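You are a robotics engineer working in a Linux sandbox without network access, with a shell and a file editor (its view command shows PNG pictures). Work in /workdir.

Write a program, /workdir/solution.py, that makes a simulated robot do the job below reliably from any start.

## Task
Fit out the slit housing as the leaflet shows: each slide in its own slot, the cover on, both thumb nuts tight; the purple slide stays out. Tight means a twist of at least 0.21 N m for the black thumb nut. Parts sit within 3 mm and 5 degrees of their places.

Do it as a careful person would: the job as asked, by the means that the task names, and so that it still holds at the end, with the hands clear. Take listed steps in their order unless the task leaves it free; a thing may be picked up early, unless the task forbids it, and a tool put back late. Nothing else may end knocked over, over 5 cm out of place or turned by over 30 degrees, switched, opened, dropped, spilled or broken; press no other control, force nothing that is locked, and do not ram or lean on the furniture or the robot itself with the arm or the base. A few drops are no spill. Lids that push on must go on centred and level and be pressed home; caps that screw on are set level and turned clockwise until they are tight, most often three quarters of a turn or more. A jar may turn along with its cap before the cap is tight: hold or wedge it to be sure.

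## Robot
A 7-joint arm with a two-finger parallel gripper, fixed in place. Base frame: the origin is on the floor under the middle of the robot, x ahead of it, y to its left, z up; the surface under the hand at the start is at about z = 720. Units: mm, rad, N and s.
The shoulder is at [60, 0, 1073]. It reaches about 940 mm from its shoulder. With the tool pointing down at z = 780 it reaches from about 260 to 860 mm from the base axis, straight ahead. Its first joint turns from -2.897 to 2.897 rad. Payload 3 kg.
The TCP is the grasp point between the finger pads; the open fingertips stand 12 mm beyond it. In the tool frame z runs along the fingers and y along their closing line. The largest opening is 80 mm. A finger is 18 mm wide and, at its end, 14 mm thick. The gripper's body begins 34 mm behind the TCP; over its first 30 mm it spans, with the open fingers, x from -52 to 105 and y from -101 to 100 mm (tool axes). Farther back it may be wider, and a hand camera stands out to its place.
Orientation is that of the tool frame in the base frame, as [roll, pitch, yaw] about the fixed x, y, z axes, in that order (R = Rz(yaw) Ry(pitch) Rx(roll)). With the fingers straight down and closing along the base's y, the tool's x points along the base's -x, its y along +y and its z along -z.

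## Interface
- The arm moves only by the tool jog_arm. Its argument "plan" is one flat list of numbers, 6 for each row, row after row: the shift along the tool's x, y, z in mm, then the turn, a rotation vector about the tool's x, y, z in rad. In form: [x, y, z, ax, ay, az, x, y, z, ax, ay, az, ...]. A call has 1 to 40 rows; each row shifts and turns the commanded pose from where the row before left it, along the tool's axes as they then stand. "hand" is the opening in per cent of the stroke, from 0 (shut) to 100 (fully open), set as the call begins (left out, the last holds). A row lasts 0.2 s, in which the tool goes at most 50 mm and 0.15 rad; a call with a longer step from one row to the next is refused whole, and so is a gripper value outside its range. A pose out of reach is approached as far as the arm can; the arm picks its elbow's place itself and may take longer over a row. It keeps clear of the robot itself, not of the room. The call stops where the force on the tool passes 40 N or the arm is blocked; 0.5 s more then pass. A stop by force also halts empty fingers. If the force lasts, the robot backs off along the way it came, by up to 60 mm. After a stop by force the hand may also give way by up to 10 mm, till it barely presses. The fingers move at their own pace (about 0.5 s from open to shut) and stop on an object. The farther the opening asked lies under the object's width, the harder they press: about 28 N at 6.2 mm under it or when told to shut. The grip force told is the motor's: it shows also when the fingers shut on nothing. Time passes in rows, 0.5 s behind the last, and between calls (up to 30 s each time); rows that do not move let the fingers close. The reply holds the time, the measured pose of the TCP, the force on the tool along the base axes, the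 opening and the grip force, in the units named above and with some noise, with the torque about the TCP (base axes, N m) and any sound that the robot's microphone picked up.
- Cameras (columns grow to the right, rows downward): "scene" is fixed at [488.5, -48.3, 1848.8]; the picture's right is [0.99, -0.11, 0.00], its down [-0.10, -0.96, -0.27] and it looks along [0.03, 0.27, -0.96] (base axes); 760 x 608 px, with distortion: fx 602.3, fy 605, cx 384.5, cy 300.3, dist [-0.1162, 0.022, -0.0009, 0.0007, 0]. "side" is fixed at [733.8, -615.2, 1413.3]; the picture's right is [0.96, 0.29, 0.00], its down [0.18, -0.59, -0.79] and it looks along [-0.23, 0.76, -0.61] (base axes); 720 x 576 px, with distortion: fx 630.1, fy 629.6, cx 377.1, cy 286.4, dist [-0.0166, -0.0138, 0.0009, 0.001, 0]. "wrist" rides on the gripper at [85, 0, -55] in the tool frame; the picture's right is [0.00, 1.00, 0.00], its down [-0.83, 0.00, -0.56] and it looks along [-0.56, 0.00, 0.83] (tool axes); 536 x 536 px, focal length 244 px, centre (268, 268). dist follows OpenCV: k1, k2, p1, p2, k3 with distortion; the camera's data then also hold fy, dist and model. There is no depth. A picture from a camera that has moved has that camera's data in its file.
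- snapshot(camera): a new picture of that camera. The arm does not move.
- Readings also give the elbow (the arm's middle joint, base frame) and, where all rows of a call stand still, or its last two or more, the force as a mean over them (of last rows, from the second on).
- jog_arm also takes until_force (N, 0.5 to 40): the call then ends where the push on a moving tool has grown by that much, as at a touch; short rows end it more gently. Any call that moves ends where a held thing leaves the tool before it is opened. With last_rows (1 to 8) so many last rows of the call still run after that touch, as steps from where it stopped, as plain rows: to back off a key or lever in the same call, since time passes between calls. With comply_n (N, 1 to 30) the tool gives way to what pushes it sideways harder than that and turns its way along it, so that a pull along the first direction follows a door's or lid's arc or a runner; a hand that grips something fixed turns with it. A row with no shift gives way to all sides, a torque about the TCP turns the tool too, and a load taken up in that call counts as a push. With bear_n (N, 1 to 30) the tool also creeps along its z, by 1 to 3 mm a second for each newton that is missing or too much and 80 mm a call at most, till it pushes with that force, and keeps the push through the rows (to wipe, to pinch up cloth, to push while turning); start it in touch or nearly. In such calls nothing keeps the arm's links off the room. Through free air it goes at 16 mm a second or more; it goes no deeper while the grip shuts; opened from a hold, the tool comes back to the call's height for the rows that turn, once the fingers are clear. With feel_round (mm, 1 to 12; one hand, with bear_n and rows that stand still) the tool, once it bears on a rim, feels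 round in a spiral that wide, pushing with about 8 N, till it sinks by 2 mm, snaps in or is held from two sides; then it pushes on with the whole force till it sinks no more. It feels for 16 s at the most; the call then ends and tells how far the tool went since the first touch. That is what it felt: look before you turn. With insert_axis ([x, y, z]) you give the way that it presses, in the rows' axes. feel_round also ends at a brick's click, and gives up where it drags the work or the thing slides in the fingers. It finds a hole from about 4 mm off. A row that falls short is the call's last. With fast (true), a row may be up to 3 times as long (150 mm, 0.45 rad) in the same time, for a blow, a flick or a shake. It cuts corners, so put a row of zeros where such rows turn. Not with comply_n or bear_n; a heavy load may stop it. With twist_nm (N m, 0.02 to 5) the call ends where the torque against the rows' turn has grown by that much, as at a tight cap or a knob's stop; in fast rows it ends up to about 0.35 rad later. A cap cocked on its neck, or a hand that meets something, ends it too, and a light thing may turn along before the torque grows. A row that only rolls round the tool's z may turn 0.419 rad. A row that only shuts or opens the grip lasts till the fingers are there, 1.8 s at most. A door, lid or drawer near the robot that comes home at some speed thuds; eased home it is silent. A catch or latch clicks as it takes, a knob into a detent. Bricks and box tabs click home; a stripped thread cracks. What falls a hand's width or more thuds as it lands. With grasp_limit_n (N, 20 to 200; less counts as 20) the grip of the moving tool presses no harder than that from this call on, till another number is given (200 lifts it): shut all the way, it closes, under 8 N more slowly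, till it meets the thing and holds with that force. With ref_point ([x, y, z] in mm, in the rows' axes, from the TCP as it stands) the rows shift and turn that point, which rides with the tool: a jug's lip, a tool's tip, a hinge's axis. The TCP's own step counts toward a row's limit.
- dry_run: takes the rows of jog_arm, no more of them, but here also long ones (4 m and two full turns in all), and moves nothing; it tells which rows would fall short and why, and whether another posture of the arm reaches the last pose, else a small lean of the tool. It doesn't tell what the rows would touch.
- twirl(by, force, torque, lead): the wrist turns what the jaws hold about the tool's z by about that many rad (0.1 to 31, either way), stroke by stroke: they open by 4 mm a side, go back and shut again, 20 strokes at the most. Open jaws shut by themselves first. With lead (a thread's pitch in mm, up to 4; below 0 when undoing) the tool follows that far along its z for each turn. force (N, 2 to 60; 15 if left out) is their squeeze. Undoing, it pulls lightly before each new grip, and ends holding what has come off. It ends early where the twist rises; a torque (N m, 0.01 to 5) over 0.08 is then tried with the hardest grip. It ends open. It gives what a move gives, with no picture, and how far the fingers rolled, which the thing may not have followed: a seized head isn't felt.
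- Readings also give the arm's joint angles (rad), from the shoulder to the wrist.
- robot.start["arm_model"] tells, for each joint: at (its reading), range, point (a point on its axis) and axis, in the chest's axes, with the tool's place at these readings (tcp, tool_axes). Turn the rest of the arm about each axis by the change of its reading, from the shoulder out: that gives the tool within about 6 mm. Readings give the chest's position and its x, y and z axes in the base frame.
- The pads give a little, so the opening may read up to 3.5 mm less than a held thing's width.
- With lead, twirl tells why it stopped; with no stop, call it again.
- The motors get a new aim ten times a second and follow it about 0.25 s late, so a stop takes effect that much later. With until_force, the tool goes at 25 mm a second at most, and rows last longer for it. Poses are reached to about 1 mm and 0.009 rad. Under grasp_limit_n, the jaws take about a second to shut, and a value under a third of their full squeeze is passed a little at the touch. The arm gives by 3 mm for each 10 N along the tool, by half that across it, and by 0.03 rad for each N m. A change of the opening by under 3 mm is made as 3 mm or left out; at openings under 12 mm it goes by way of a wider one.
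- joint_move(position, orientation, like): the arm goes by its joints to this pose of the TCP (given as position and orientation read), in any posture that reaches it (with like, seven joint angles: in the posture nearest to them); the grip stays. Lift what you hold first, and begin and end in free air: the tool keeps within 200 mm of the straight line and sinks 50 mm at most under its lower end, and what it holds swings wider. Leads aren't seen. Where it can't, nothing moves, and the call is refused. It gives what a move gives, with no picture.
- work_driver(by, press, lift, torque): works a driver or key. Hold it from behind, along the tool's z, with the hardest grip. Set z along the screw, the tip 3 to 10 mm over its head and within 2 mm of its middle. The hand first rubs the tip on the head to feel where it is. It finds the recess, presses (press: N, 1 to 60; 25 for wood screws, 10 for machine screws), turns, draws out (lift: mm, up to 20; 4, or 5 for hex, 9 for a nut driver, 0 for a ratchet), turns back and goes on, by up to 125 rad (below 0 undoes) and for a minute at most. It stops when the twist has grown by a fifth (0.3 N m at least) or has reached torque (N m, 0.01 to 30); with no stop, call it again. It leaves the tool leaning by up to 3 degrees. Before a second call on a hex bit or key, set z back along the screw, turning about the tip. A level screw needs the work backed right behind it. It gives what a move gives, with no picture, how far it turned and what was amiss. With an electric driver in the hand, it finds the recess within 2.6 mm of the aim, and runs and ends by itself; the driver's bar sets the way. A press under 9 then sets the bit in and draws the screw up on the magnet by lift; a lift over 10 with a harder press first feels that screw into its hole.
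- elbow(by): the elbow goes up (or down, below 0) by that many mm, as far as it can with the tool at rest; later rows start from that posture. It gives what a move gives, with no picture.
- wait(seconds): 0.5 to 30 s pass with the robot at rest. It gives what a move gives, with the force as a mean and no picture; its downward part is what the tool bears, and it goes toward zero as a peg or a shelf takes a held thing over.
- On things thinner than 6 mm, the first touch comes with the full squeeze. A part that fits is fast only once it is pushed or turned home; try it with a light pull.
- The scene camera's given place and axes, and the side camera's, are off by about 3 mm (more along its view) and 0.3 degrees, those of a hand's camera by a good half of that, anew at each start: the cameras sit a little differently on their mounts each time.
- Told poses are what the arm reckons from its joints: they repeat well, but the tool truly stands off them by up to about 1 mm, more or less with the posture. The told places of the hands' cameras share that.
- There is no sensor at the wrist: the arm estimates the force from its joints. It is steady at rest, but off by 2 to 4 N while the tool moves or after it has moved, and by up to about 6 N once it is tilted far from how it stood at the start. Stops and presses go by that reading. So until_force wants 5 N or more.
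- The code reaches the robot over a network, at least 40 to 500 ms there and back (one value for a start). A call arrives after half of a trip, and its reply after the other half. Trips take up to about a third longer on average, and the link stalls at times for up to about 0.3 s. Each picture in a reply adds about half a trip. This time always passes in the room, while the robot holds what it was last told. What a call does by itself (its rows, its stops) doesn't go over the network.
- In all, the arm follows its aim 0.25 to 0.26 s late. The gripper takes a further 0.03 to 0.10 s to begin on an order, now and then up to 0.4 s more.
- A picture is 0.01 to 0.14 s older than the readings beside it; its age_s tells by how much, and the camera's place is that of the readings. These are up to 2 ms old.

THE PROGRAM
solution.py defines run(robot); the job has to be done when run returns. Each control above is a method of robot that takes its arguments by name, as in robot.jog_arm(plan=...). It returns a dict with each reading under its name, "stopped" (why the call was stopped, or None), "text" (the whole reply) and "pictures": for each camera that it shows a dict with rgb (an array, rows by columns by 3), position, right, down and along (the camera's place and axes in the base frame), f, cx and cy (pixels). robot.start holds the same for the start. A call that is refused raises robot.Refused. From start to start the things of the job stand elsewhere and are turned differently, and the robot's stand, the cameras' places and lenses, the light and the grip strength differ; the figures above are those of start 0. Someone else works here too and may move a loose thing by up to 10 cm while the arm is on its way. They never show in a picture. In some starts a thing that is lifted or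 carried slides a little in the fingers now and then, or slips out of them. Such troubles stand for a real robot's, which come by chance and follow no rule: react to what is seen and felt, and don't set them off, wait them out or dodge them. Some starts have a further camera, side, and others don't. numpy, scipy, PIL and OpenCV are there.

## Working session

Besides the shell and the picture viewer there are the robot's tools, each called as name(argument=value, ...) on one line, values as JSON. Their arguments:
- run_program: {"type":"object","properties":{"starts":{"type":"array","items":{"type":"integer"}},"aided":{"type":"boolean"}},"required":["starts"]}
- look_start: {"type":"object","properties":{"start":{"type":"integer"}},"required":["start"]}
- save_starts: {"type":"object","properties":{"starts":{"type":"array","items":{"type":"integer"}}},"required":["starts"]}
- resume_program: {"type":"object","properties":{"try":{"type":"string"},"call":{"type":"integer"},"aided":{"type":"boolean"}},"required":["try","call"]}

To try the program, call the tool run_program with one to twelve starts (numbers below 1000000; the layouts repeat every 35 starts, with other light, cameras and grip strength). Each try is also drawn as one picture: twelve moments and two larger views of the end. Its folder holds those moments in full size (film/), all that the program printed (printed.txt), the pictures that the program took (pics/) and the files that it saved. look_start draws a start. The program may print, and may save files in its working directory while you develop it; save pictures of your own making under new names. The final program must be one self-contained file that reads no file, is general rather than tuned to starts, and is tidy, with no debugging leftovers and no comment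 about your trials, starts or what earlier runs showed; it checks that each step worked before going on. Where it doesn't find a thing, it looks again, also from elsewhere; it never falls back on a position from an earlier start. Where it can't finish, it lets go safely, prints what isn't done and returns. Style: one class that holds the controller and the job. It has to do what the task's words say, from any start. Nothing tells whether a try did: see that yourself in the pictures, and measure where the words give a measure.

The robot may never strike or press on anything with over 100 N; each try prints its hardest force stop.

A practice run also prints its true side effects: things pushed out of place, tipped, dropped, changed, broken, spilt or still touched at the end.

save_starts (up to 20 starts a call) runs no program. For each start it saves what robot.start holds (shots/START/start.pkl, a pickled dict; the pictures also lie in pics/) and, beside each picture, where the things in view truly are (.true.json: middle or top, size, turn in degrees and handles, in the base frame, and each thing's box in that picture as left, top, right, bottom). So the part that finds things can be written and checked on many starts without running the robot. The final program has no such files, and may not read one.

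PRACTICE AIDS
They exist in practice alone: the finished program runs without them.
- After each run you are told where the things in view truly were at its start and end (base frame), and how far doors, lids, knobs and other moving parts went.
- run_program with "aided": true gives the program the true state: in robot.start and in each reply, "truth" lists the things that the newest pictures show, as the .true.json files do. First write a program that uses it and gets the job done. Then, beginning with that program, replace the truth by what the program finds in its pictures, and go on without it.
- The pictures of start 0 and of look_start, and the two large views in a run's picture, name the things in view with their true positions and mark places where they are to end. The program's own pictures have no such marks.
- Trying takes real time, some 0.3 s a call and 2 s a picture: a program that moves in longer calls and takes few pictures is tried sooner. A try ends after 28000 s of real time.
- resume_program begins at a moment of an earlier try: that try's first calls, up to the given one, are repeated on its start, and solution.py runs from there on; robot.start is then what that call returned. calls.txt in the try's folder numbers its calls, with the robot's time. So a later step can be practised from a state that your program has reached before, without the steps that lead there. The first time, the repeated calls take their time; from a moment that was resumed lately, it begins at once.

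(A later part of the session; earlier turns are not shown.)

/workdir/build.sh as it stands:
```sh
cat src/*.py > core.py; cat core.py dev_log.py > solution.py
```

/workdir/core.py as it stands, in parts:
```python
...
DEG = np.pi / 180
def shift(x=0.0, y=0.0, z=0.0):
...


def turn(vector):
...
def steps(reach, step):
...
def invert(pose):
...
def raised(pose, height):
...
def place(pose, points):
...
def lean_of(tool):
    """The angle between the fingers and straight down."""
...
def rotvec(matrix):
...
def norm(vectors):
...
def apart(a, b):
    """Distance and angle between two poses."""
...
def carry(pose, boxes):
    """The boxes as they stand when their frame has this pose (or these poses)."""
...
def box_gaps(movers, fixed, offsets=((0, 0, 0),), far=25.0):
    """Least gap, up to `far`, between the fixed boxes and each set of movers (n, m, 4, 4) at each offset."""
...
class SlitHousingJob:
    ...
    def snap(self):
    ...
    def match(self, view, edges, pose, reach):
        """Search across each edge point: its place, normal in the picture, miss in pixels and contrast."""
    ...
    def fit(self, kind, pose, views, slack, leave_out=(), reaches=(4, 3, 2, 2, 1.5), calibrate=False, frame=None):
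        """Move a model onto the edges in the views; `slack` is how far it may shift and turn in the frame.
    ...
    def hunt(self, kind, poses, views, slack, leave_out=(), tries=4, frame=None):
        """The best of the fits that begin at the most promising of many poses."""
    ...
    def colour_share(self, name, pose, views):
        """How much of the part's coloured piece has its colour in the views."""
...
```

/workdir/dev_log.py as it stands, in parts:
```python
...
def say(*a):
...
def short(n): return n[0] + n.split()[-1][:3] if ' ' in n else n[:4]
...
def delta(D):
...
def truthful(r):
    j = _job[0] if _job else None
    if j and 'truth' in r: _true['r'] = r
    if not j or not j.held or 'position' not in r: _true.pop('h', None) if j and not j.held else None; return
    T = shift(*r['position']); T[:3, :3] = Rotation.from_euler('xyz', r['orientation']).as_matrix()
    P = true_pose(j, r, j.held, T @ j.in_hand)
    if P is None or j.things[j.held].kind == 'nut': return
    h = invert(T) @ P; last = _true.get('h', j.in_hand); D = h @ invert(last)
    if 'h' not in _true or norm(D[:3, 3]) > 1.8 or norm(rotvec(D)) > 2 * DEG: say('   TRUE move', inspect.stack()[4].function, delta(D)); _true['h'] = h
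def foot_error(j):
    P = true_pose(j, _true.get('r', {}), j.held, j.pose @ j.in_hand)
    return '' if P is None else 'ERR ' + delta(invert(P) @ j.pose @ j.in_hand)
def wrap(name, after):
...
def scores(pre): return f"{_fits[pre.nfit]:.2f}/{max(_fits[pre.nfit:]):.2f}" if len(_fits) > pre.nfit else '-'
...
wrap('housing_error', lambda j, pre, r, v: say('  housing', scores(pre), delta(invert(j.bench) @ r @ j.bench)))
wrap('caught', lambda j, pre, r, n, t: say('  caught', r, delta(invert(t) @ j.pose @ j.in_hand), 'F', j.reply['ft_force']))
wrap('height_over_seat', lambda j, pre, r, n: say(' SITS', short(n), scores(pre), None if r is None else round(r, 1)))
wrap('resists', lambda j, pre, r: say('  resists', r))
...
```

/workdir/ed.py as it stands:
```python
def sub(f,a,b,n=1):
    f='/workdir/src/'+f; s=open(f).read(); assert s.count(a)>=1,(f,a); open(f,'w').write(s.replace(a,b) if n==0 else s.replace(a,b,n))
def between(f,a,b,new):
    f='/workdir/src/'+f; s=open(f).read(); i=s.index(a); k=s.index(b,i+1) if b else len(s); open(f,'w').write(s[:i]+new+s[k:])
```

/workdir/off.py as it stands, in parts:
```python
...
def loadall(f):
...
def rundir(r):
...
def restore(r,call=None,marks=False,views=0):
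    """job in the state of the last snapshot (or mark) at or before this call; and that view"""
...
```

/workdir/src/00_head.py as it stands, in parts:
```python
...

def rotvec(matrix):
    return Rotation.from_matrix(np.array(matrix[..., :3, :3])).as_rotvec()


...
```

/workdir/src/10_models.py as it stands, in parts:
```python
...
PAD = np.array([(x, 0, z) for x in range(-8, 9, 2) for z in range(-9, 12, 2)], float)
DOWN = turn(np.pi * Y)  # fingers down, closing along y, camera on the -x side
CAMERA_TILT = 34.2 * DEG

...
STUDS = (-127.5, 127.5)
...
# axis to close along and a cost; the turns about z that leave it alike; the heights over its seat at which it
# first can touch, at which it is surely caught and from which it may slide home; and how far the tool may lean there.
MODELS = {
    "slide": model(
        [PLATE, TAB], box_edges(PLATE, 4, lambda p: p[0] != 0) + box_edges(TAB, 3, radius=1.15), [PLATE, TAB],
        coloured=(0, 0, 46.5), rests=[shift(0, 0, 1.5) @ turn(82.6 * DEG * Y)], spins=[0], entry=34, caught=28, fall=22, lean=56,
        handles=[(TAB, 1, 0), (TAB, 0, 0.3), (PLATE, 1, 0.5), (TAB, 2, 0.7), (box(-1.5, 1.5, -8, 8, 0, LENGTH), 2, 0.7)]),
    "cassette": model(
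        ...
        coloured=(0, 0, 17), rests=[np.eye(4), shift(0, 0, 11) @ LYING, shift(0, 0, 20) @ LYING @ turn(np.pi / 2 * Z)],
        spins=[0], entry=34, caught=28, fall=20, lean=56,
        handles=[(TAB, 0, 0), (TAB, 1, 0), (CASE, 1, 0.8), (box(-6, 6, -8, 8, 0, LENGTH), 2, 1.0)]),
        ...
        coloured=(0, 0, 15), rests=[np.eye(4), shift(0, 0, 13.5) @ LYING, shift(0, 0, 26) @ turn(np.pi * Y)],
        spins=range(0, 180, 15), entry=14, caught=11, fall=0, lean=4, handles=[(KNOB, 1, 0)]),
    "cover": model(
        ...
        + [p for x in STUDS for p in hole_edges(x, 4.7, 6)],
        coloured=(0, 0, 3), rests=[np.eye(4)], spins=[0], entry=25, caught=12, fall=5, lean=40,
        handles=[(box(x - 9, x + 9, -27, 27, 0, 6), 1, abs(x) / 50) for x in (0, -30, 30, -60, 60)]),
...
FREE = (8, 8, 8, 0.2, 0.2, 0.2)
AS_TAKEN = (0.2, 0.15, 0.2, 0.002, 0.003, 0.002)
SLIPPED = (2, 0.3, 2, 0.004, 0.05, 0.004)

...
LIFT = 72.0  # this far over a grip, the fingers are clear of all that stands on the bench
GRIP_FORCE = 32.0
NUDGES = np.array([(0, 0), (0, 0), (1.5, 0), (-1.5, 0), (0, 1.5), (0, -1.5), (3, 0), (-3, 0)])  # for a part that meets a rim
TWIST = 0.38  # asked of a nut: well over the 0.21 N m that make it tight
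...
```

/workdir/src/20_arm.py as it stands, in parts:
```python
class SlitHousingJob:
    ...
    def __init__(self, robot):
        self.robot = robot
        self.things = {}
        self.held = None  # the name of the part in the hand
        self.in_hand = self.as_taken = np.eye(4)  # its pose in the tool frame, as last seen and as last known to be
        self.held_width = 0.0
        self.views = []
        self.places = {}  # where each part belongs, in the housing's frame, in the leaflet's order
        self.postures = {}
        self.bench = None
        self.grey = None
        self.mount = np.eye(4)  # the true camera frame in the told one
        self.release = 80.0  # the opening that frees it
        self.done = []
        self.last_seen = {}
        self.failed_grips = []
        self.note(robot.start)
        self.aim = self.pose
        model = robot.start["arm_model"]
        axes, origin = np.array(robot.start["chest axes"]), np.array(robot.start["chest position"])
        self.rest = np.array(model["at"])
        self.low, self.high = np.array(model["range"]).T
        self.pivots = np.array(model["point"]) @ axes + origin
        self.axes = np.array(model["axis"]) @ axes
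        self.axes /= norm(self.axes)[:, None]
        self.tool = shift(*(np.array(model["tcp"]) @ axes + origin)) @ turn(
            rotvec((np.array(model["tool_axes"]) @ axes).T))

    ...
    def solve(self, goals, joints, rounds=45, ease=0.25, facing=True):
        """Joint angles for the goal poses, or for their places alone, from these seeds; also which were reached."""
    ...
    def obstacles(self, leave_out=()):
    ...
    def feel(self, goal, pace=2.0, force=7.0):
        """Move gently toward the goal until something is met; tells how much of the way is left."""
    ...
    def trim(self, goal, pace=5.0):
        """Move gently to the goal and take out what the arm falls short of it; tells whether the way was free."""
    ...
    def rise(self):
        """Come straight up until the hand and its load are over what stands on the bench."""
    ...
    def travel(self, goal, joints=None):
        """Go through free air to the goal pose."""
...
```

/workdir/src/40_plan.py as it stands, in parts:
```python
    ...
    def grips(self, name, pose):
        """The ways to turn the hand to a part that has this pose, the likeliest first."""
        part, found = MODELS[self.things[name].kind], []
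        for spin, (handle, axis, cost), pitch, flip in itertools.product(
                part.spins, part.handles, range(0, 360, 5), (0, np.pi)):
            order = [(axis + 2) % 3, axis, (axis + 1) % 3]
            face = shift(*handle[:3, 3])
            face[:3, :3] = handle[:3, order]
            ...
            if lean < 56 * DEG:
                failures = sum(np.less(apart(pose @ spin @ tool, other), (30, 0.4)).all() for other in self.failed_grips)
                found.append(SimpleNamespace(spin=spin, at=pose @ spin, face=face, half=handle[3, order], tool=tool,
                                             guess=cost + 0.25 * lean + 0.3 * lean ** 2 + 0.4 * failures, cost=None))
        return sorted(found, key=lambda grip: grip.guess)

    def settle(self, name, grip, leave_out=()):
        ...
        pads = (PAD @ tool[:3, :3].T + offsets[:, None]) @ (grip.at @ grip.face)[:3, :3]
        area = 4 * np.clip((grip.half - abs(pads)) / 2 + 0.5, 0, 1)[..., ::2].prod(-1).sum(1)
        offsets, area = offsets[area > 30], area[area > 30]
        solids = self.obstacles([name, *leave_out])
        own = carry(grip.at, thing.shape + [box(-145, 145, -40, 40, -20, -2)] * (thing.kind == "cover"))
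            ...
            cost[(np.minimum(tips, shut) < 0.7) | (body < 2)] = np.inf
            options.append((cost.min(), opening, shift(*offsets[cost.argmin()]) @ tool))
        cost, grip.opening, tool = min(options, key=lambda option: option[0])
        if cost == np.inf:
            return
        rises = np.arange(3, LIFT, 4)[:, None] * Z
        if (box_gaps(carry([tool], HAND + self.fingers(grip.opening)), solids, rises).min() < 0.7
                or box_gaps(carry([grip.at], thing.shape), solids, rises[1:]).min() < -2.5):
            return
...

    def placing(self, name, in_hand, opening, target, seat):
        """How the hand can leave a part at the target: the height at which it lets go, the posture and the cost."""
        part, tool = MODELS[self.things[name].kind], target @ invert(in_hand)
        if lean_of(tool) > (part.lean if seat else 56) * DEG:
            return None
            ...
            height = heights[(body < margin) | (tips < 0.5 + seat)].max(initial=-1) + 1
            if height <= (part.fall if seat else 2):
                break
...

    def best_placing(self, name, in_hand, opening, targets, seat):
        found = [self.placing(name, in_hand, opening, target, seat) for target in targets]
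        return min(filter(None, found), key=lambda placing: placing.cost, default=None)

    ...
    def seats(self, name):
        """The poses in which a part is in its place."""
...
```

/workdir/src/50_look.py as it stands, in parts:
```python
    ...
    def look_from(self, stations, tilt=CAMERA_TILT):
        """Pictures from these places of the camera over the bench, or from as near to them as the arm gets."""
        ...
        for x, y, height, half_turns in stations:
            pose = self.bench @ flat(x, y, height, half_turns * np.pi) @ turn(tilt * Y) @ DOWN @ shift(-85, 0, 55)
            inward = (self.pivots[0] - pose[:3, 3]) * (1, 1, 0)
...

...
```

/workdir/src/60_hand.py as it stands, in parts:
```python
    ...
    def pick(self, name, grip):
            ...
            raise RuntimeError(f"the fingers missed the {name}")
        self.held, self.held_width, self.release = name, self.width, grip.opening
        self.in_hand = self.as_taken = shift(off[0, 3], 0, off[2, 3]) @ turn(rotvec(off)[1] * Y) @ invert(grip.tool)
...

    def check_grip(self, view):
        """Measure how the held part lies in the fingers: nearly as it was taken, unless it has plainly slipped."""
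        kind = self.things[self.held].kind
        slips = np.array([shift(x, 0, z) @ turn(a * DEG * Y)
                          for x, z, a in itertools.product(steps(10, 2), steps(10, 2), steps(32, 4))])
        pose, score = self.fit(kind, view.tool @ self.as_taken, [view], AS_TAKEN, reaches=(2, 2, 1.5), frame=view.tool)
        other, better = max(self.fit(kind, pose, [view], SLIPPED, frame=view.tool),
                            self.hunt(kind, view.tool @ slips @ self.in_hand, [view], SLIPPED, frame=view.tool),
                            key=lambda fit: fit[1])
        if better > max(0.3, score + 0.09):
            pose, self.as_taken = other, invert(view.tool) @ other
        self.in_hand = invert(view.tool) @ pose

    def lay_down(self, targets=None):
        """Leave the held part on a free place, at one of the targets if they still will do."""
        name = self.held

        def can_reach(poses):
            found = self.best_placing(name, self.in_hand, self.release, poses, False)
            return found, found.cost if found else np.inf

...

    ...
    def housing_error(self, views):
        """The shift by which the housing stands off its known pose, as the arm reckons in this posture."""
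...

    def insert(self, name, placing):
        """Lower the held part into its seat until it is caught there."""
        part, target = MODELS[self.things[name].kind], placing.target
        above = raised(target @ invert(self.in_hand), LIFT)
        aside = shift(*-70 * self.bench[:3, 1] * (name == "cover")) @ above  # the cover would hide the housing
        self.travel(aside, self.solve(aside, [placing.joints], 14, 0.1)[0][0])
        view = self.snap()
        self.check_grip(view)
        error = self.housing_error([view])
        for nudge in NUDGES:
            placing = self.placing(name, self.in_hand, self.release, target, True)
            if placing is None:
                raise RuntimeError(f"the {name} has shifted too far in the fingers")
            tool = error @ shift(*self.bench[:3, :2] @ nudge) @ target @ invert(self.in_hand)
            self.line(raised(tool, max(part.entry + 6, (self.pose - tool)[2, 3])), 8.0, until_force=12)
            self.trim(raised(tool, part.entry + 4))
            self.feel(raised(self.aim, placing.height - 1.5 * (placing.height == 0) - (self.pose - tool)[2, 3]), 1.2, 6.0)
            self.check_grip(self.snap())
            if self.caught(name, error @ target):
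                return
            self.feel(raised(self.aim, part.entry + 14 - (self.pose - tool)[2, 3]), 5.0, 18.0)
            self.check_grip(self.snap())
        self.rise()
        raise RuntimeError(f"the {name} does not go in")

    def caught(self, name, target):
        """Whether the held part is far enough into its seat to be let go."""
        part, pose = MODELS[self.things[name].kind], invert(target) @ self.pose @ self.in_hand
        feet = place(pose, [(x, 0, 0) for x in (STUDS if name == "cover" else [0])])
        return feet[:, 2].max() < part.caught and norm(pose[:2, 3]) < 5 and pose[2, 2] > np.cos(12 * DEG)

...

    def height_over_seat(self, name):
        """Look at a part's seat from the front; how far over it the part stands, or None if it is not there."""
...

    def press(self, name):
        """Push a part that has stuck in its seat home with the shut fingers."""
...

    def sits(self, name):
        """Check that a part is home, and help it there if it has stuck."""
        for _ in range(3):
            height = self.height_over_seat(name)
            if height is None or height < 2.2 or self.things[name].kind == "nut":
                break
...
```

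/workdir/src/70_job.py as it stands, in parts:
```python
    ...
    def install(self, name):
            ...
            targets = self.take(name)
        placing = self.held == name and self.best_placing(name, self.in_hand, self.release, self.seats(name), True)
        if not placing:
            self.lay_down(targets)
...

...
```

```bash
cd /workdir && export OMP_NUM_THREADS=1 OPENBLAS_NUM_THREADS=1; python3 - <<'E'
from ed import *
f='60_hand.py'
between(f,"    def check_grip","    def lay_down",'''    def check_grip(self, view):
        """Measure how the held part lies in the fingers: nearly as it was taken, unless it has plainly slipped."""
        kind, pads, taken = self.things[self.held].kind, view.tool @ shift(*self.pinch), view.tool @ self.as_taken

        def merit(fit):
            slip = invert(pads) @ fit[0] @ invert(taken) @ pads
            return fit[1] - 0.012 * norm(slip[:3, 3]) - 0.08 * norm(rotvec(slip))

        pose, score = self.fit(kind, taken, [view], AS_TAKEN, reaches=(3, 2, 2, 1.5), frame=pads)
        fits = [self.fit(kind, taken, [view], SLIPPED, frame=pads)]
        for reach, swing in ((2, 45), (12, 15)):
            slips = np.array([shift(x, 0, z) @ turn(a * DEG * Y) for x, z, a in
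                              itertools.product(steps(reach, reach / 6), steps(reach, reach / 6), steps(swing, 3))])
            fits.append(self.hunt(kind, pads @ slips @ invert(pads) @ taken, [view], SLIPPED, frame=pads))
        other = max(fits, key=merit)
        if merit(other) > max(0.25, score + 0.04):
            pose, self.as_taken = other[0], invert(view.tool) @ other[0]
        self.in_hand = invert(view.tool) @ pose

''')
sub(f,"self.held, self.held_width, self.release = name, self.width, grip.opening","self.held, self.held_width, self.release, self.pinch = name, self.width, grip.opening, grip.pinch")
between(f,"    def insert(","    def caught",'''    def insert(self, name, placing):
        """Lower the held part into its seat until it is caught there; where it meets a rim, try beside that place."""
        part, target = MODELS[self.things[name].kind], placing.target
        above = raised(target @ invert(self.in_hand), LIFT)
        aside = shift(*-70 * self.bench[:3, 1] * (name == "cover")) @ above  # the cover would hide the housing
        self.travel(aside, self.solve(aside, [placing.joints], 14, 0.1)[0][0])
        view = self.snap()
        error = self.housing_error([view])
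        for nudge in part.nudges:
            self.check_grip(view)
            placing = self.placing(name, self.in_hand, self.release, target, True, lenient=True)
            if placing is None:
                raise RuntimeError(f"the {name} has shifted too far in the fingers")
            tool = error @ shift(*self.bench[:3, :2] @ nudge) @ target @ invert(self.in_hand)
            over = max(part.entry + 6, (self.pose - tool)[2, 3])
            if apart(self.aim, raised(tool, over))[0] > 1:
                self.feel(raised(tool, over), 8.0, 12.0)
            self.trim(raised(tool, part.entry + 4))
            self.feel(raised(self.aim, (placing.height or -1.5) - (self.pose - tool)[2, 3]), 1.2, 6.0)
            if self.caught(name, error @ target):
                self.check_grip(self.snap())
                if self.caught(name, error @ target):
                    return
            self.feel(raised(self.aim, part.entry + 12 - (self.pose - tool)[2, 3]), 5.0, 18.0)
            view = self.snap()
        self.rise()
        self.lay_down()
        raise RuntimeError(f"the {name} does not go in")

''')
between(f,"    def height_over_seat","    def press",'''    def height_over_seat(self, name, views):
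        """How far over its seat a part stands, or None if it does not stand straight in it."""
        kind, seat = self.things[name].kind, self.housing_error(views) @ self.seats(name)[0]
        slack, frame = (0.5, 0.5, 5, 1e-3, 0.03, 1e-3), seat @ shift(0, 0, 34)
        tilts = steps(9, 1.5) if name == "cover" else steps(24, 3)
        poses = np.array([frame @ turn(tilt * DEG * Y) @ shift(0, 0, height - 34) for height in range(0, 35, 2) for tilt in tilts])
        pose, score = self.fit(kind, seat, views, slack, [name], frame=frame)
        other, better = self.hunt(kind, poses, views, slack, [name], 6, frame)
        if better > score + 0.08:
            pose, score = other, better
        if score < 0.36 or pose[2, 2] < np.cos(7 * DEG) or (kind == "slide" and self.colour_share(name, pose, views) < 0.3):
            return None
        self.things[name].pose = pose
        return place(invert(seat) @ pose, [(x, 0, 0) for x in (STUDS if name == "cover" else [0])])[:, 2].max()

''')
sub(f,"""        for _ in range(3):
            height = self.height_over_seat(name)
""","""        x, span = place(invert(self.bench), self.seats(name)[0][:3, 3])[0], 75 if name == "cover" else 35
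        for _ in range(3):
            height = self.height_over_seat(name, self.look_from([(x + side, -115, 200, 0.5) for side in (-span, span)], 0))
""")
f='10_models.py'
sub(f,"AS_TAKEN = (0.2, 0.15, 0.2, 0.002, 0.003, 0.002)\nSLIPPED = (2, 0.3, 2, 0.004, 0.05, 0.004)","AS_TAKEN = (0.45, 0.15, 0.45, 0.002, 0.004, 0.002)\nSLIPPED = (0.8, 0.2, 0.8, 0.003, 0.05, 0.003)")
between(f,"NUDGES =","TWIST =","")
sub(f,"KNOB =","""ALONG = 2.4 * np.array([(0, 0), (1, 0), (-1, 0), (2, 0), (-2, 0), (0, 0.8), (0, -0.8), (3, 0), (-3, 0)])
AROUND = 1.3 * np.array([(0, 0), (1, 0), (-1, 0), (0, 1), (0, -1), (1, 1), (-1, -1), (1, -1), (-1, 1), (2, 0), (-2, 0)])
KNOB =""")
sub(f,"spins=[0], entry=34, caught=28, fall=22, lean=56,","spins=[0],\n        entry=34, caught=28, fall=21, lean=56, nudges=ALONG,")
sub(f,"entry=34, caught=28, fall=20, lean=56","entry=34, caught=22, fall=14, lean=56, nudges=ALONG")
sub(f,"fall=0, lean=4","fall=0, lean=4, nudges=AROUND")
sub(f,"fall=5, lean=40","fall=5, lean=40, nudges=AROUND")
sub(f,"and how far the tool may lean there.","how far the tool may lean there;\n# and the places to try where it meets a rim.")
f='40_plan.py'
sub(f,"def placing(self, name, in_hand, opening, target, seat):","def placing(self, name, in_hand, opening, target, seat, lenient=False):")
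sub(f,"if lean_of(tool) > (part.lean if seat else 56) * DEG:","if lean_of(tool) > ((part.lean if seat else 56) + 10 * lenient) * DEG:")
sub(f,"if height <= (part.fall if seat else 2):","if height <= (part.fall if seat else 2) + 4 * lenient:")
sub(f,"def best_placing(self, name, in_hand, opening, targets, seat):\n        found = [self.placing(name, in_hand, opening, target, seat) for","def best_placing(self, name, in_hand, opening, targets, seat, lenient=False):\n        found = [self.placing(name, in_hand, opening, target, seat, lenient) for")
sub(f,"""        area = 4 * np.clip((grip.half - abs(pads)) / 2 + 0.5, 0, 1)[..., ::2].prod(-1).sum(1)
        offsets, area = offsets[area > 30], area[area > 30]
""","""        touch = np.clip((grip.half - abs(pads)) / 2 + 0.5, 0, 1)[..., ::2].prod(-1)
        enough = 4 * touch.sum(1) > 30
        offsets, touch, area = offsets[enough], touch[enough], 4 * touch[enough].sum(1)
""")
sub(f,"""            options.append((cost.min(), opening, shift(*offsets[cost.argmin()]) @ tool))
        cost, grip.opening, tool = min(options, key=lambda option: option[0])
        if cost == np.inf:
            return
""","""            options.append((cost.min(), opening, cost.argmin()))
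        cost, grip.opening, best = min(options)
        if cost == np.inf:
            return
        tool, grip.pinch = shift(*offsets[best]) @ tool, np.average(PAD, 0, touch[best])
""")
sub(f,"""                or box_gaps(carry([grip.at], thing.shape), solids, rises[1:]).min() < -2.5):""","""                or box_gaps(carry([grip.at], thing.shape), self.obstacles([name, "housing", "block", *leave_out]),
                            rises[1:]).min() < -2.5):""")
sub(f,"""                found.append(SimpleNamespace(spin=spin, at=pose @ spin, face=face, half=handle[3, order], tool=tool,
                                             guess=cost + 0.25 * lean + 0.3 * lean ** 2 + 0.4 * failures, cost=None))""","""                end_on = part.fall > 10 and abs(tool[2, :3] @ CAMERA) > 0.96 * norm(CAMERA)  # the tab would hide the rest
                found.append(SimpleNamespace(spin=spin, at=pose @ spin, face=face, half=handle[3, order], tool=tool, cost=None,
                                             guess=cost + 0.25 * lean + 0.3 * lean ** 2 + 0.4 * failures + 0.9 * end_on))""")
sub('10_models.py',"CAMERA_TILT =","CAMERA = np.array([85.0, 0.0, -55.0])\nCAMERA_TILT =")
sub('50_look.py',"shift(-85, 0, 55)","shift(*-CAMERA)")
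sub('20_arm.py',"        self.release = 80.0","        self.pinch = np.zeros(3)  # the middle of the pads' touch on it\n        self.release = 80.0")
sub('70_job.py',"self.seats(name), True)\n","self.seats(name), True, True)\n")
sub('60_hand.py',"self.release, poses, False)","self.release, poses, False, poses is targets)")
s=open('dev_log.py').read()
s=s.replace("lambda j, pre, r, n: say(' SITS', short(n), scores(pre),","lambda j, pre, r, n, v: say(' SITS', short(n), f'{_fits[pre.nfit+1]:.2f}/{max(_fits[pre.nfit+1:]):.2f}',")
i=s.index("    if not j or not j.held or"); k=s.index("def foot_error"); s=s[:i]+s[k:]
s=s.replace("wrap('caught', lambda j, pre, r, n, t: say('  caught', r, delta(invert(t) @ j.pose @ j.in_hand), 'F', j.reply['ft_force']))","wrap('caught', lambda j, pre, r, n, t: say('  caught', r, delta(invert(t) @ j.pose @ j.in_hand)))")
open('dev_log.py','w').write(s)
E
sh build.sh; cat > t11.py <<'E'
from off import *
import sys,time
for r in sys.argv[1:]:
    d=rundir(r); S=loadall(d+'/states.pkl'); M=loadall(d+'/marks.pkl')
    ks=[s for s in S if 'height_over' in s['tag'] or 'sits' in s['tag']]
    for s in ks[1::2]:
        j,W=restore(r,s['call'],views=2); n=[m for m in M if m['call']<=s['call']][-1]['args'][0]
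        sc=[]; f=j.fit
        def g(*a,**k): x=f(*a,**k); sc.append(x[1]); return x
        j.fit=g; h=j.height_over_seat(n,W); print(s['call'],n,'%.2f %.2f'%(sc[1],max(sc[2:])),h and round(h,1),end=' | ')
    print()
    for s in S:
        st=s['state']; n=st['held']
        if not n: continue
        j,v=restore(r,s['call']); 
        if s['tag'].startswith('pick'):
            T0=j.as_taken; c=place(invert(T0),[0,0,0]); c=place(T0,[0,0,np.clip(c[2],40,54)]); c[2]=min(c[2],6); c=c*(j.things[n].kind in('slide','cassette')); A=T0; print('|',n[:6],end=' ')
        j.pinch=c; j.as_taken=A; j.check_grip(v)
        if j.as_taken is not A: D=invert(A)@j.as_taken; print(f"{s['call']}:{D[0,3]:.1f},{D[2,3]:.1f},{rotvec(D)[1]/DEG:.0f}",end=' ')
        A=j.as_taken
    print()
E
time python3 t11.py 016_start0 017_start0
```

```text
96 second cassette 0.40 0.37 -1.3 | 128 yellow 0.28 0.29 None | 165 green 0.22 0.29 None | 374 red 0.19 0.28 None | 412 blue 0.22 0.26 None | 599 white 0.23 0.30 None | 688 cover 0.19 0.34 None | 724 first nut 0.09 0.20 None | 778 second nut 0.00 0.00 None | Traceback (most recent call last):
  File "/workdir/t11.py", line 7, in <module>
    j,W=restore(r,s['call'],views=2); n=[m for m in M if m['call']<=s['call']][-1]['args'][0]
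                                        ~~~~~~~~~~~~~~~~~~~~~~~~~~~~~~~~~~~~~~~~~~~~~~~~~~^^^
IndexError: tuple index out of range

real	0m2.261s
user	0m2.085s
sys	0m0.094s
```

```bash
cd /workdir && export OMP_NUM_THREADS=1 OPENBLAS_NUM_THREADS=1; sed -i "s/if m\['call'\]<=s\['call'\]/if m['call']<s['call']/" t11.py; time python3 t11.py 016_start0 017_start0
```

```text
96 first cassette 0.76 0.76 -0.0 | 128 second cassette 0.76 0.76 -0.6 | 165 yellow 0.74 0.74 0.0 | 374 green 0.73 0.73 -0.4 | 412 red 0.71 0.71 0.2 | 599 blue 0.76 0.76 -0.4 | 688 white 0.78 0.78 0.4 | 724 cover 0.74 0.74 0.4 | 778 first nut 0.70 0.68 -0.3 | 818 second nut 0.69 0.69 -0.4 | 
| first  87:-1.2,2.4,0 | second | yellow 156:6.9,-1.6,-7 | green 175:0.5,0.8,0 | green 223:-0.2,-0.2,0 332:7.5,-1.6,-8 | green 363:0.5,0.3,-1 | red | blue 427:-29.0,10.4,39 432:31.7,14.5,-46 | blue 464:5.9,0.5,-6 | blue 521:5.3,-1.9,-6 | blue 551:0.1,1.0,-1 | blue | white 612:0.6,-1.4,-0 | white 636:2.5,-0.8,-5 | cover | first  | second 801:-1.9,0.3,5 
99 first cassette 0.33 0.74 None | 133 second cassette 0.75 0.72 -0.2 | 171 yellow 0.73 0.73 -0.1 | 
| first  63:-1.1,0.2,0 69:0.2,-0.3,1 | second 113:0.3,-1.4,-0 | yellow 148:4.5,3.1,-5 162:0.7,-2.2,-1 | green | green | green 244:0.5,0.2,-2 250:-11.7,0.2,12 258:14.9,5.1,-15 | green 282:5.0,0.6,-6 291:-13.8,-0.8,15 | green 331:5.9,-2.1,-6 | green 
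real	0m29.673s
user	0m28.525s
sys	0m0.567s
```

```bash
cd /workdir && python3 - <<'E'
from ed import *
f='60_hand.py'
sub(f,"if merit(other) > max(0.25, score + 0.04):","if merit(other) > max(0.25, score + 0.05 + 0.13 * end_on(self.as_taken)):")
sub(f,"score < 0.36 or pose","score < 0.45 or pose")
f='40_plan.py'
sub(f,"""                end_on = part.fall > 10 and abs(tool[2, :3] @ CAMERA) > 0.96 * norm(CAMERA)  # the tab would hide the rest
                found.append(SimpleNamespace(spin=spin, at=pose @ spin, face=face, half=handle[3, order], tool=tool, cost=None,
                                             guess=cost + 0.25 * lean + 0.3 * lean ** 2 + 0.4 * failures + 0.9 * end_on))""","""                guess = cost + 0.25 * lean + 0.3 * lean ** 2 + 0.4 * failures + 0.9 * end_on(invert(tool))
                found.append(SimpleNamespace(spin=spin, at=pose @ spin, face=face, half=handle[3, order], tool=tool,
                                             guess=guess, cost=None))""")
sub('00_head.py',"def rotvec(",'''def end_on(in_hand):
    """Whether the hand's camera looks along a held part's z, so that its end hides the rest."""
    return abs(in_hand[:3, 2] @ CAMERA) > 0.96 * norm(CAMERA)


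def rotvec(''')
E
sh build.sh; cat > s.py <<'E'
# compact summary of runs
import sys,glob,re
for a in sys.argv[1:]:
  for d in sorted(glob.glob(f'runs/{a}*'),key=lambda d:(d[:8],int(d.split('start')[1]))):
    L=open(d+'/dev.txt').read().split('\n'); o=[]; tries=0; seen=False
    for l in L:
        m=re.match(r'\[(\d+)\]\s+(.*)',l)
        if not m:
            if 'Error' in l: o.append(l)
            continue
        c,t=m.groups(); w=t.split()
        if w[0]=='order': seen=True
        if w[0]=='leaflet' and abs(float(w[2].split(',')[1])-97)>4: o.append('leaflet'+w[2]+w[3])
        if w[0]=='find' and (float(w[2])<.46): o.append(f'find:{w[1]}={w[2]}@{c}')
        if w[0]=='PICK': o.append(f'{w[1]}:{w[3]}'+('' if w[5]=='lean0' else 'L'+w[5][4:]))
        if w[0]=='INSERT': tries=0; o.append('>'+('' if w[2]=='lean0' else 'e' if w[3] in('cam+0.8','cam+0.7') else 'f'))
        if w[0]=='caught' and w[1]=='False': o.append('x')
        if w[0]=='SITS' and (w[3]=='None' or abs(float(w[3]))>1.3 or float(w[2][:4])<.55): o.append(f'SITS{w[2]},{w[3]}@{c}')
        if w[0]=='laid': o.append('v' if 'True' in t else 'v?')
        if w[0] in('SETBACK','BLOCKER','PRESSED','REFUSED','SOUND'): o.append(f'[{c} {t.replace("SETBACK ","").replace("the ","")[:48]}]')
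        if w[0]=='shut' and w[2]!='[]': o.append(t)
        if w[0]=='layover' and int(w[-1][:-1])>20: o.append('slow'+w[-1])
        if w[0]=='torques': o.append('T(%s)'%','.join('%.2f'%float(x) for x in w[1:4])+('s' if w[4]!='None' else ''))
        if w[0]=='resists' and w[1]=='False': o.append('loose')
        if w[0]=='END': o.append(t)
    print(d[5:],' '.join(o).replace(' >','>').replace(' x','x').replace(' v','v'))
E
python3 s.py 016_start0
```

```text
016_start0 fcas:w16L20 [46 first cassette slipped out of fingers] find:fcas=0.38@62 find:scas=0.38@62 fcas:w16L35>e scas:w12> yell:w16L28>e gree:w16L3v gree:w16L28 gree:w16L28>exxxxxxxx [278 green does not go in]>exxxxx [323 green has shifted too far in fingers]v gree:w16L28>e red:w16L48>f blue:w16L31v? blue:w16L28>ex [481 blue has shifted too far in fingers]v? blue:w16L28>e [524 SOUND ['heard: thud']] [524 blue slipped out of fingers] blue:w16L6v blue:w16L28>e whit:w16L2v whit:w16L38>fxxx cove:w54> fnut:w27> loose [758 first nut does not come tight] snut:w27> SITS0.48/0.69,-0.4@818 END 10 cpu 88s clock 1670s
```

run_program(starts=[1,2,3,6,7,9])

```text
start 1: the program ran to its end; ended at 1142 s after 648 calls; force stops 0; side effects: none; picture: runs/018_start1/film.png
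truly, at the start (base frame, mm): yellow attenuator slide middle [275.0, 544.0, 725.0], turned -71.0 degrees; green nickel filter slide middle [190.0, 380.0, 725.0], turned 61.0 degrees; red divergence slit slide middle [429.0, 329.0, 757.0], turned -123.0 degrees; blue beam mask slide middle [282.0, 297.0, 725.0], turned 84.0 degrees; white scatter slit slide middle [334.0, 512.0, 725.0], turned -33.0 degrees; brass foil cassette middle [142.0, 628.0, 749.0], turned 143.0 degrees; brass foil cassette middle [398.0, 578.0, 749.0], turned 66.0 degrees; slotted cover middle [737.0, 119.0, 737.0], turned 50.0 degrees; black thumb nut middle [501.0, 283.0, 733.0], turned -168.0 degrees; black thumb nut middle [764.0, 23.0, 733.0], turned 55.0 degrees; leaflet middle [600.0, 374.0, 853.0], turned -45.0 degrees
truly, at the end (base frame, mm): yellow attenuator slide middle [408.0, 292.0, 766.0], turned -45.0 degrees; green nickel filter slide middle [425.0, 275.0, 766.0], turned 135.0 degrees; red divergence slit slide middle [441.0, 258.0, 766.0], turned 135.0 degrees; blue beam mask slide middle [459.0, 241.0, 766.0], turned 135.0 degrees; white scatter slit slide middle [476.0, 224.0, 766.0], turned 135.0 degrees; brass foil cassette middle [500.0, 201.0, 766.0], turned 135.0 degrees; brass foil cassette middle [385.0, 315.0, 766.0], turned 135.0 degrees; slotted cover middle [441.0, 259.0, 773.0], turned 135.0 degrees; black thumb nut middle [351.0, 349.0, 794.0], turned -12.0 degrees; black thumb nut middle [764.0, 23.0, 733.0], turned 55.0 degrees; leaflet middle [600.0, 374.0, 853.0], turned -45.0 degrees; purple pinhole slide middle [215.0, 485.0, 759.0], turned -45.0 degrees; slide block middle [226.0, 474.0, 736.0], turned -45.0 degrees; cover rest middle [738.0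, 118.0, 727.0], turned -40.0 degrees
Setback: it found no way there; nothing moved.
Setback: the first nut does not come tight.
Not done: first nut, second nut.

start 2: the program ran to its end; ended at 210 s after 153 calls; force stops 0; side effects: none; picture: runs/018_start2/film.png
truly, at the start (base frame, mm): yellow attenuator slide middle [333.0, 243.0, 725.0], turned 74.0 degrees; green nickel filter slide middle [327.0, 362.0, 732.0], turned 45.0 degrees; red divergence slit slide middle [79.0, 611.0, 725.0], turned 96.0 degrees; blue beam mask slide middle [373.0, 662.0, 725.0], turned -157.0 degrees; white scatter slit slide middle [426.0, 191.0, 725.0], turned -123.0 degrees; brass foil cassette middle [268.0, 681.0, 749.0], turned 83.0 degrees; brass foil cassette middle [175.0, 505.0, 749.0], turned -125.0 degrees; slotted cover middle [672.0, 125.0, 737.0], turned 51.0 degrees; black thumb nut middle [831.0, 163.0, 733.0], turned -95.0 degrees; black thumb nut middle [502.0, 133.0, 733.0], turned 103.0 degrees; leaflet middle [553.0, 453.0, 853.0], turned -41.0 degrees; purple pinhole slide middle [215.0, 556.0, 759.0], turned -45.0 degrees; slide block middle [226.0, 544.0, 736.0], turned -45.0 degrees; cover rest middle [672.0, 125.0, 727.0], turned -39.0 degrees
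truly, at the end (base frame, mm): yellow attenuator slide middle [584.0, 145.0, 725.0], turned -45.0 degrees; green nickel filter slide middle [327.0, 362.0, 732.0], turned 45.0 degrees; red divergence slit slide middle [79.0, 611.0, 725.0], turned 96.0 degrees; blue beam mask slide middle [373.0, 662.0, 725.0], turned -157.0 degrees; white scatter slit slide middle [426.0, 191.0, 725.0], turned -123.0 degrees; brass foil cassette middle [499.0, 271.0, 766.0], turned 135.0 degrees; brass foil cassette middle [385.0, 386.0, 766.0], turned -45.0 degrees; slotted cover middle [672.0, 125.0, 737.0], turned 51.0 degrees; black thumb nut middle [831.0, 163.0, 733.0], turned -95.0 degrees; black thumb nut middle [502.0, 133.0, 733.0], turned 103.0 degrees; leaflet middle [553.0, 453.0, 853.0], turned -41.0 degrees; purple pinhole slide middle [215.0, 556.0, 759.0], turned -45.0 degrees; slide block middle [226.0, 544.0, 736.0], turned -45.0 degrees; cover rest middle [672.0, 125.0, 727.0], turned -39.0 degrees
Setback: it found no way there; nothing moved.
Setback: it found no way there; nothing moved.
Setback: it found no way there; nothing moved.
Setback: it found no way there; nothing moved.
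Setback: it found no way there; nothing moved.
Setback: it found no way there; nothing moved.
Setback: it found no way there; nothing moved.
Setback: it found no way there; nothing moved.
Setback: it found no way there; nothing moved.
Setback: it found no way there; nothing moved.
Not done: yellow, green, red, blue, white, cover, first nut, second nut.

start 3: the program ran to its end; ended at 405 s after 260 calls; force stops 0; side effects: none; picture: runs/018_start3/film.png
truly, at the start (base frame, mm): yellow attenuator slide middle [352.0, 240.0, 725.0], turned 140.0 degrees; green nickel filter slide middle [151.0, 388.0, 725.0], turned -61.0 degrees; red divergence slit slide middle [265.0, 584.0, 725.0], turned 27.0 degrees; blue beam mask slide middle [310.0, 303.0, 727.0], turned 45.0 degrees; white scatter slit slide middle [239.0, 320.0, 725.0], turned -90.0 degrees; brass foil cassette middle [38.0, 527.0, 749.0], turned 54.0 degrees; brass foil cassette middle [359.0, 585.0, 749.0], turned -147.0 degrees; slotted cover middle [741.0, 107.0, 737.0], turned 56.0 degrees; black thumb nut middle [447.0, 169.0, 733.0], turned 111.0 degrees; black thumb nut middle [391.0, 194.0, 733.0], turned -48.0 degrees; purple pinhole slide middle [180.0, 520.0, 759.0], turned -45.0 degrees; slide block middle [191.0, 509.0, 736.0], turned -45.0 degrees
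truly, at the end (base frame, mm): yellow attenuator slide middle [352.0, 240.0, 725.0], turned 140.0 degrees; green nickel filter slide middle [151.0, 388.0, 725.0], turned -61.0 degrees; red divergence slit slide middle [265.0, 584.0, 725.0], turned 27.0 degrees; blue beam mask slide middle [310.0, 303.0, 727.0], turned 45.0 degrees; white scatter slit slide middle [239.0, 320.0, 725.0], turned -90.0 degrees; brass foil cassette middle [349.0, 351.0, 766.0], turned -45.0 degrees; brass foil cassette middle [463.0, 236.0, 766.0], turned -45.0 degrees; slotted cover middle [741.0, 107.0, 737.0], turned 56.0 degrees; black thumb nut middle [447.0, 169.0, 733.0], turned 111.0 degrees; black thumb nut middle [391.0, 194.0, 733.0], turned -48.0 degrees; leaflet middle [560.0, 389.0, 853.0], turned -47.0 degrees; purple pinhole slide middle [180.0, 520.0, 759.0], turned -45.0 degrees; slide block middle [191.0, 509.0, 736.0], turned -45.0 degrees
Setback: the yellow is not where it was.
Setback: the yellow is not where it was.
Setback: the yellow is not where it was.
Setback: the yellow is not where it was.
Setback: the yellow is not where it was.
Setback: the yellow is not where it was.
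Setback: the yellow is not where it was.
Setback: the yellow is not where it was.
Setback: the yellow is not where it was.
Setback: the yellow is not where it was.
Not done: yellow, green, red, blue, white, cover, first nut, second nut.

start 6: the program ran to its end; ended at 1095 s after 474 calls; force stops 0; side effects: none; picture: runs/018_start6/film.png
truly, at the start (base frame, mm): yellow attenuator slide middle [279.0, 446.0, 725.0], turned -111.0 degrees; green nickel filter slide middle [497.0, 571.0, 725.0], turned 156.0 degrees; red divergence slit slide middle [485.0, 413.0, 727.0], turned -45.0 degrees; blue beam mask slide middle [211.0, 515.0, 725.0], turned -37.0 degrees; white scatter slit slide middle [385.0, 322.0, 725.0], turned -108.0 degrees; brass foil cassette middle [331.0, 390.0, 749.0], turned 64.0 degrees; brass foil cassette middle [454.0, 503.0, 749.0], turned -32.0 degrees; slotted cover middle [884.0, 116.0, 737.0], turned 44.0 degrees; black thumb nut middle [928.0, -63.0, 733.0], turned -19.0 degrees; black thumb nut middle [529.0, 227.0, 733.0], turned 142.0 degrees; purple pinhole slide middle [356.0, 485.0, 759.0], turned -45.0 degrees; slide block middle [368.0, 474.0, 736.0], turned -45.0 degrees
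truly, at the end (base frame, mm): yellow attenuator slide middle [549.0, 292.0, 766.0], turned 135.0 degrees; green nickel filter slide middle [567.0, 275.0, 766.0], turned 135.0 degrees; red divergence slit slide middle [583.0, 258.0, 766.0], turned 135.0 degrees; blue beam mask slide middle [600.0, 242.0, 766.0], turned 135.0 degrees; white scatter slit slide middle [618.0, 224.0, 766.0], turned 135.0 degrees; brass foil cassette middle [526.0, 316.0, 766.0], turned 135.0 degrees; brass foil cassette middle [641.0, 200.0, 766.0], turned 135.0 degrees; slotted cover middle [583.0, 258.0, 773.0], turned 135.0 degrees; black thumb nut middle [674.0, 168.0, 789.0], turned -33.0 degrees; black thumb nut middle [493.0, 349.0, 789.0], turned 43.0 degrees; leaflet middle [741.0, 374.0, 853.0], turned -45.0 degrees; purple pinhole slide middle [356.0, 485.0, 759.0], turned -45.0 degrees; slide block middle [368.0, 474.0, 736.0], turned -45.0 degrees; cover rest middle [885.0, 115.0, 727.0], turned -46.0 degrees
Setback: the second nut has shifted too far in the fingers.
The slit housing is fitted out.

start 7: the program ran to its end; ended at 1016 s after 412 calls; force stops 0; side effects: none; picture: runs/018_start7/film.png
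truly, at the start (base frame, mm): yellow attenuator slide middle [312.0, 413.0, 725.0], turned -70.0 degrees; green nickel filter slide middle [256.0, 656.0, 725.0], turned 4.0 degrees; red divergence slit slide middle [457.0, 617.0, 725.0], turned 143.0 degrees; blue beam mask slide middle [442.0, 497.0, 749.0], turned 54.0 degrees; white scatter slit slide middle [171.0, 547.0, 725.0], turned -131.0 degrees; brass foil cassette middle [250.0, 476.0, 749.0], turned 125.0 degrees; brass foil cassette middle [407.0, 334.0, 749.0], turned -112.0 degrees; slotted cover middle [861.0, 108.0, 737.0], turned 29.0 degrees; black thumb nut middle [499.0, 245.0, 733.0], turned 84.0 degrees; black thumb nut middle [587.0, 167.0, 733.0], turned 82.0 degrees; purple pinhole slide middle [338.0, 526.0, 759.0], turned -36.0 degrees; slide block middle [351.0, 516.0, 736.0], turned -36.0 degrees; leaflet middle [705.0, 381.0, 853.0], turned -50.0 degrees
truly, at the end (base frame, mm): yellow attenuator slide middle [514.0, 327.0, 766.0], turned 135.0 degrees; green nickel filter slide middle [531.0, 311.0, 766.0], turned -45.0 degrees; red divergence slit slide middle [548.0, 293.0, 766.0], turned 135.0 degrees; blue beam mask slide middle [565.0, 276.0, 766.0], turned -45.0 degrees; white scatter slit slide middle [582.0, 259.0, 766.0], turned 135.0 degrees; brass foil cassette middle [606.0, 236.0, 766.0], turned -45.0 degrees; brass foil cassette middle [491.0, 352.0, 766.0], turned 135.0 degrees; slotted cover middle [548.0, 294.0, 773.0], turned 135.0 degrees; black thumb nut middle [457.0, 384.0, 789.0], turned 131.0 degrees; black thumb nut middle [638.0, 203.0, 789.0], turned 26.0 degrees; leaflet middle [705.0, 381.0, 853.0], turned -50.0 degrees; purple pinhole slide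 middle [338.0, 526.0, 759.0], turned -36.0 degrees; slide block middle [351.0, 516.0, 736.0], turned -36.0 degrees
The slit housing is fitted out.

start 9: the program ran to its end; ended at 1572 s after 706 calls; force stops 0; side effects: none; picture: runs/018_start9/film.png
truly, at the start (base frame, mm): yellow attenuator slide middle [384.0, 132.0, 725.0], turned -173.0 degrees; green nickel filter slide middle [359.0, 244.0, 728.0], turned 45.0 degrees; red divergence slit slide middle [69.0, 515.0, 725.0], turned 118.0 degrees; blue beam mask slide middle [253.0, 340.0, 725.0], turned 144.0 degrees; white scatter slit slide middle [402.0, 575.0, 725.0], turned 66.0 degrees; brass foil cassette middle [152.0, 621.0, 749.0], turned -11.0 degrees; brass foil cassette middle [306.0, 506.0, 749.0], turned -60.0 degrees; slotted cover middle [695.0, 58.0, 737.0], turned 54.0 degrees; black thumb nut middle [774.0, -41.0, 733.0], turned -23.0 degrees; black thumb nut middle [558.0, 57.0, 733.0], turned 93.0 degrees; purple pinhole slide middle [215.0, 485.0, 759.0], turned -45.0 degrees; slide block middle [226.0, 474.0, 736.0], turned -45.0 degrees
truly, at the end (base frame, mm): yellow attenuator slide middle [408.0, 292.0, 766.0], turned 135.0 degrees; green nickel filter slide middle [425.0, 275.0, 766.0], turned -45.0 degrees; red divergence slit slide middle [442.0, 258.0, 766.0], turned 135.0 degrees; blue beam mask slide middle [459.0, 242.0, 766.0], turned 135.0 degrees; white scatter slit slide middle [476.0, 224.0, 766.0], turned 135.0 degrees; brass foil cassette middle [499.0, 201.0, 766.0], turned 135.0 degrees; brass foil cassette middle [385.0, 315.0, 766.0], turned 134.0 degrees; slotted cover middle [441.0, 259.0, 773.0], turned -45.0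 degrees; black thumb nut middle [532.0, 168.0, 793.0], turned 38.0 degrees; black thumb nut middle [351.0, 349.0, 789.0], turned 131.0 degrees; leaflet middle [600.0, 374.0, 853.0], turned -45.0 degrees; purple pinhole slide middle [215.0, 485.0, 759.0], turned -45.0 degrees; slide block middle [226.0, 474.0, 736.0], turned -45.0 degrees; cover rest middle [695.0, 58.0, 727.0], turned -36.0 degrees
Setback: the white is not where it was.
Setback: the second nut does not come tight.
Not done: second nut.
```

```bash
cd /workdir; python3 s.py 018; for s in 1 9; do grep -A14 "INSERT .nut" runs/018_start$s/dev.txt | grep "caught\|twirl\|torques\|SETB" | cut -c1-120 | tail -12; echo; done; grep -m2 -B3 REFUSED runs/018_start2/dev.txt | cut -c1-140
```

```text
018_start1 fcas:w12> scas:w12> yell:w16L7v yell:w16L38>f [147 REFUSED joint_move it found no way there; nothin] [147 it found no way there; nothing moved]>f gree:w16L2v gree:w16L28>e red:w16L2>f blue:w24L7v blue:w16L48>f whit:w16L2v whit:w16L43>f cove:w54L5>f fnut:w27>xxxx T(-0.02,-0.07,-0.07) loose T(-0.04,0.05,0.02) loose T(0.05,-0.10,-0.03) loose T(0.02,-0.03,-0.04) loose T(0.01,-0.13,-0.14) loose T(-0.13,-0.07,-0.06) loose T(-0.01,-0.14,-0.13) loose [507 first nut does not come tight] SITS0.68/0.68,4.0@525 SITS0.68/0.68,4.3@540 SITS0.70/0.70,4.0@555 SITS0.69/0.69,3.9@570 SITS0.70/0.71,4.2@585 SITS0.69/0.69,4.1@600 SITS0.68/0.69,4.1@615 SITS0.69/0.69,4.1@630 SITS0.68/0.69,4.1@645 END 8 cpu 76s clock 1142s
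018_start2 leaflet(-1.5,70.6,-0.0)4 fcas:w12>fx scas:w12>f yell:w16L33>f [127 REFUSED joint_move it found no way there; nothin] [127 it found no way there; nothing moved]>f [129 REFUSED joint_move it found no way there; nothin] [129 it found no way there; nothing moved]>f [131 REFUSED joint_move it found no way there; nothin] [131 it found no way there; nothing moved]>f [133 REFUSED joint_move it found no way there; nothin] [133 it found no way there; nothing moved]>f [134 REFUSED joint_move it found no way there; nothin] [134 it found no way there; nothing moved]>f [135 REFUSED joint_move it found no way there; nothin] [135 it found no way there; nothing moved]>f [136 REFUSED joint_move it found no way there; nothin] [136 it found no way there; nothing moved]>f [137 REFUSED joint_move it found no way there; nothin] [137 it found no way there; nothing moved]>f [138 REFUSED joint_move it found no way there; nothin] [138 it found no way there; nothing moved]>f [139 REFUSED joint_move it found no way there; nothin] [139 it found no way there; nothing moved]v END 2 cpu 31s clock 210s
018_start3 leaflet(38.3,80.0,-0.0)-2 fcas:w12> scas:w12>f yell:w16L2 [111 yellow is not where it was] yell:w16L2 [127 yellow is not where it was] yell:w16L2 [143 yellow is not where it was] yell:w16L2 [159 yellow is not where it was] yell:w16L2 [175 yellow is not where it was] yell:w16L2 [191 yellow is not where it was] yell:w16L2 [207 yellow is not where it was] yell:w16L2 [223 yellow is not where it was] yell:w16L2 [239 yellow is not where it was] yell:w16L2 [255 yellow is not where it was] END 2 cpu 83s clock 405s
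018_start6 fcas:w12> scas:w12> yell:w16L28>e gree:w16L48>f red:w16L9v red:w16L48>f blue:w16L28>e whit:w16L43>f cove:w54L20>f fnut:w27> T(0.04,-0.05,-0.03)s snut:w27L30v snut:w27> [425 second nut has shifted too far in fingers]v snut:w27>f T(-0.02,-0.06,-0.09)s END 10 cpu 87s clock 1095s
018_start7 leaflet(41.2,77.0,-0.0)-5 fcas:w12> scas:w12> yell:w16L28>e gree:w16L28>e red:w16L53>f blue:w16L2>f whit:w16L43>f cove:w54L35>fx fnut:w27> T(-0.01,-0.03,0.01)s snut:w27> T(0.02,0.37,-0.07) END 10 cpu 45s clock 1016s
018_start9 fcas:w12> scas:w12> yell:w16L43>ex gree:w16L55>fxxxxx red:w16L53>fxx blue:w16L38>f whit:w24L7 [338 white is not where it was] whit:w24L7v whit:w16L38>f cove:w54> fnut:w27> T(0.14,0.42,0.27) loose T(-0.02,0.15,0.21)s snut:w27>f T(0.16,0.05,0.09) loose T(0.22,0.24,0.24) loose T(0.24,0.24,0.23) loose T(0.02,0.15,0.16) loose T(0.19,0.18,0.18) loose T(0.29,0.23,0.22) loose T(0.17,0.37,0.39) loose [555 second nut does not come tight] SITS0.61/0.61,3.8@575 SITS0.62/0.62,3.6@591 SITS0.62/0.62,3.8@607 SITS0.61/0.62,3.6@623 SITS0.60/0.60,3.6@639 SITS0.61/0.61,3.6@655 SITS0.65/0.65,3.1@671 SITS0.60/0.60,3.7@687 SITS0.62/0.62,3.3@703 END 9 cpu 69s clock 1571s
[443]   caught False (-0.1,-0.2,11.7|-0.0,0.2,-0.1)
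[449]   caught False (-1.3,-0.9,11.1|0.0,0.1,-0.0)
[455]   caught False (0.8,0.8,12.1|0.0,0.1,-0.0)
[463]   caught False (0.4,-0.9,11.7|-0.1,-0.2,0.0)

[475]   twirl 13.6 13.579 6 801.6 41.8 None
[476]   twirl 12.6 9.966 9 804.4 41.4 the twist at the wrist rose to the torque asked for
[480]   torques 0.14 0.42 0.27 None
[481]   twirl 27.1 11.205 7 805.0 41.4 the twist at the wrist rose to the torque asked for
[516]   caught True (1.0,-0.2,7.8|-0.0,0.1,0.2)
[517]   caught True (0.9,-0.2,7.8|-0.0,0.1,0.2)
[518]   twirl 31.0 20.089 7 820.7 0.0 the grip shut on nothing
[522]   torques 0.16 0.05 0.09 None
[523]   twirl 31.0 0.0 0 820.8 0.0 the jaws are shut, and hold nothing
[527]   torques 0.22 0.24 0.24 None
[528]   twirl 31.0 0.0 0 820.9 0.0 the jaws are shut, and hold nothing
[533]   torques 0.24 0.24 0.23 None

[114]  confirm yell 0.74/0.74 moved 1.0 [ 0.5  0.7 -0. ]
[123]   grip 0.66/0.72 (-0.0,-0.0,0.0|0.0,-0.0,-0.0) 
[123] INSERT yell lean50 cam-0.8 h13 cost1.8
[127] REFUSED joint_move it found no way there; nothing moved
[127] SETBACK it found no way there; nothing moved
[127] INSERT yell lean50 cam-0.8 h13 cost1.8
[129] REFUSED joint_move it found no way there; nothing moved
```

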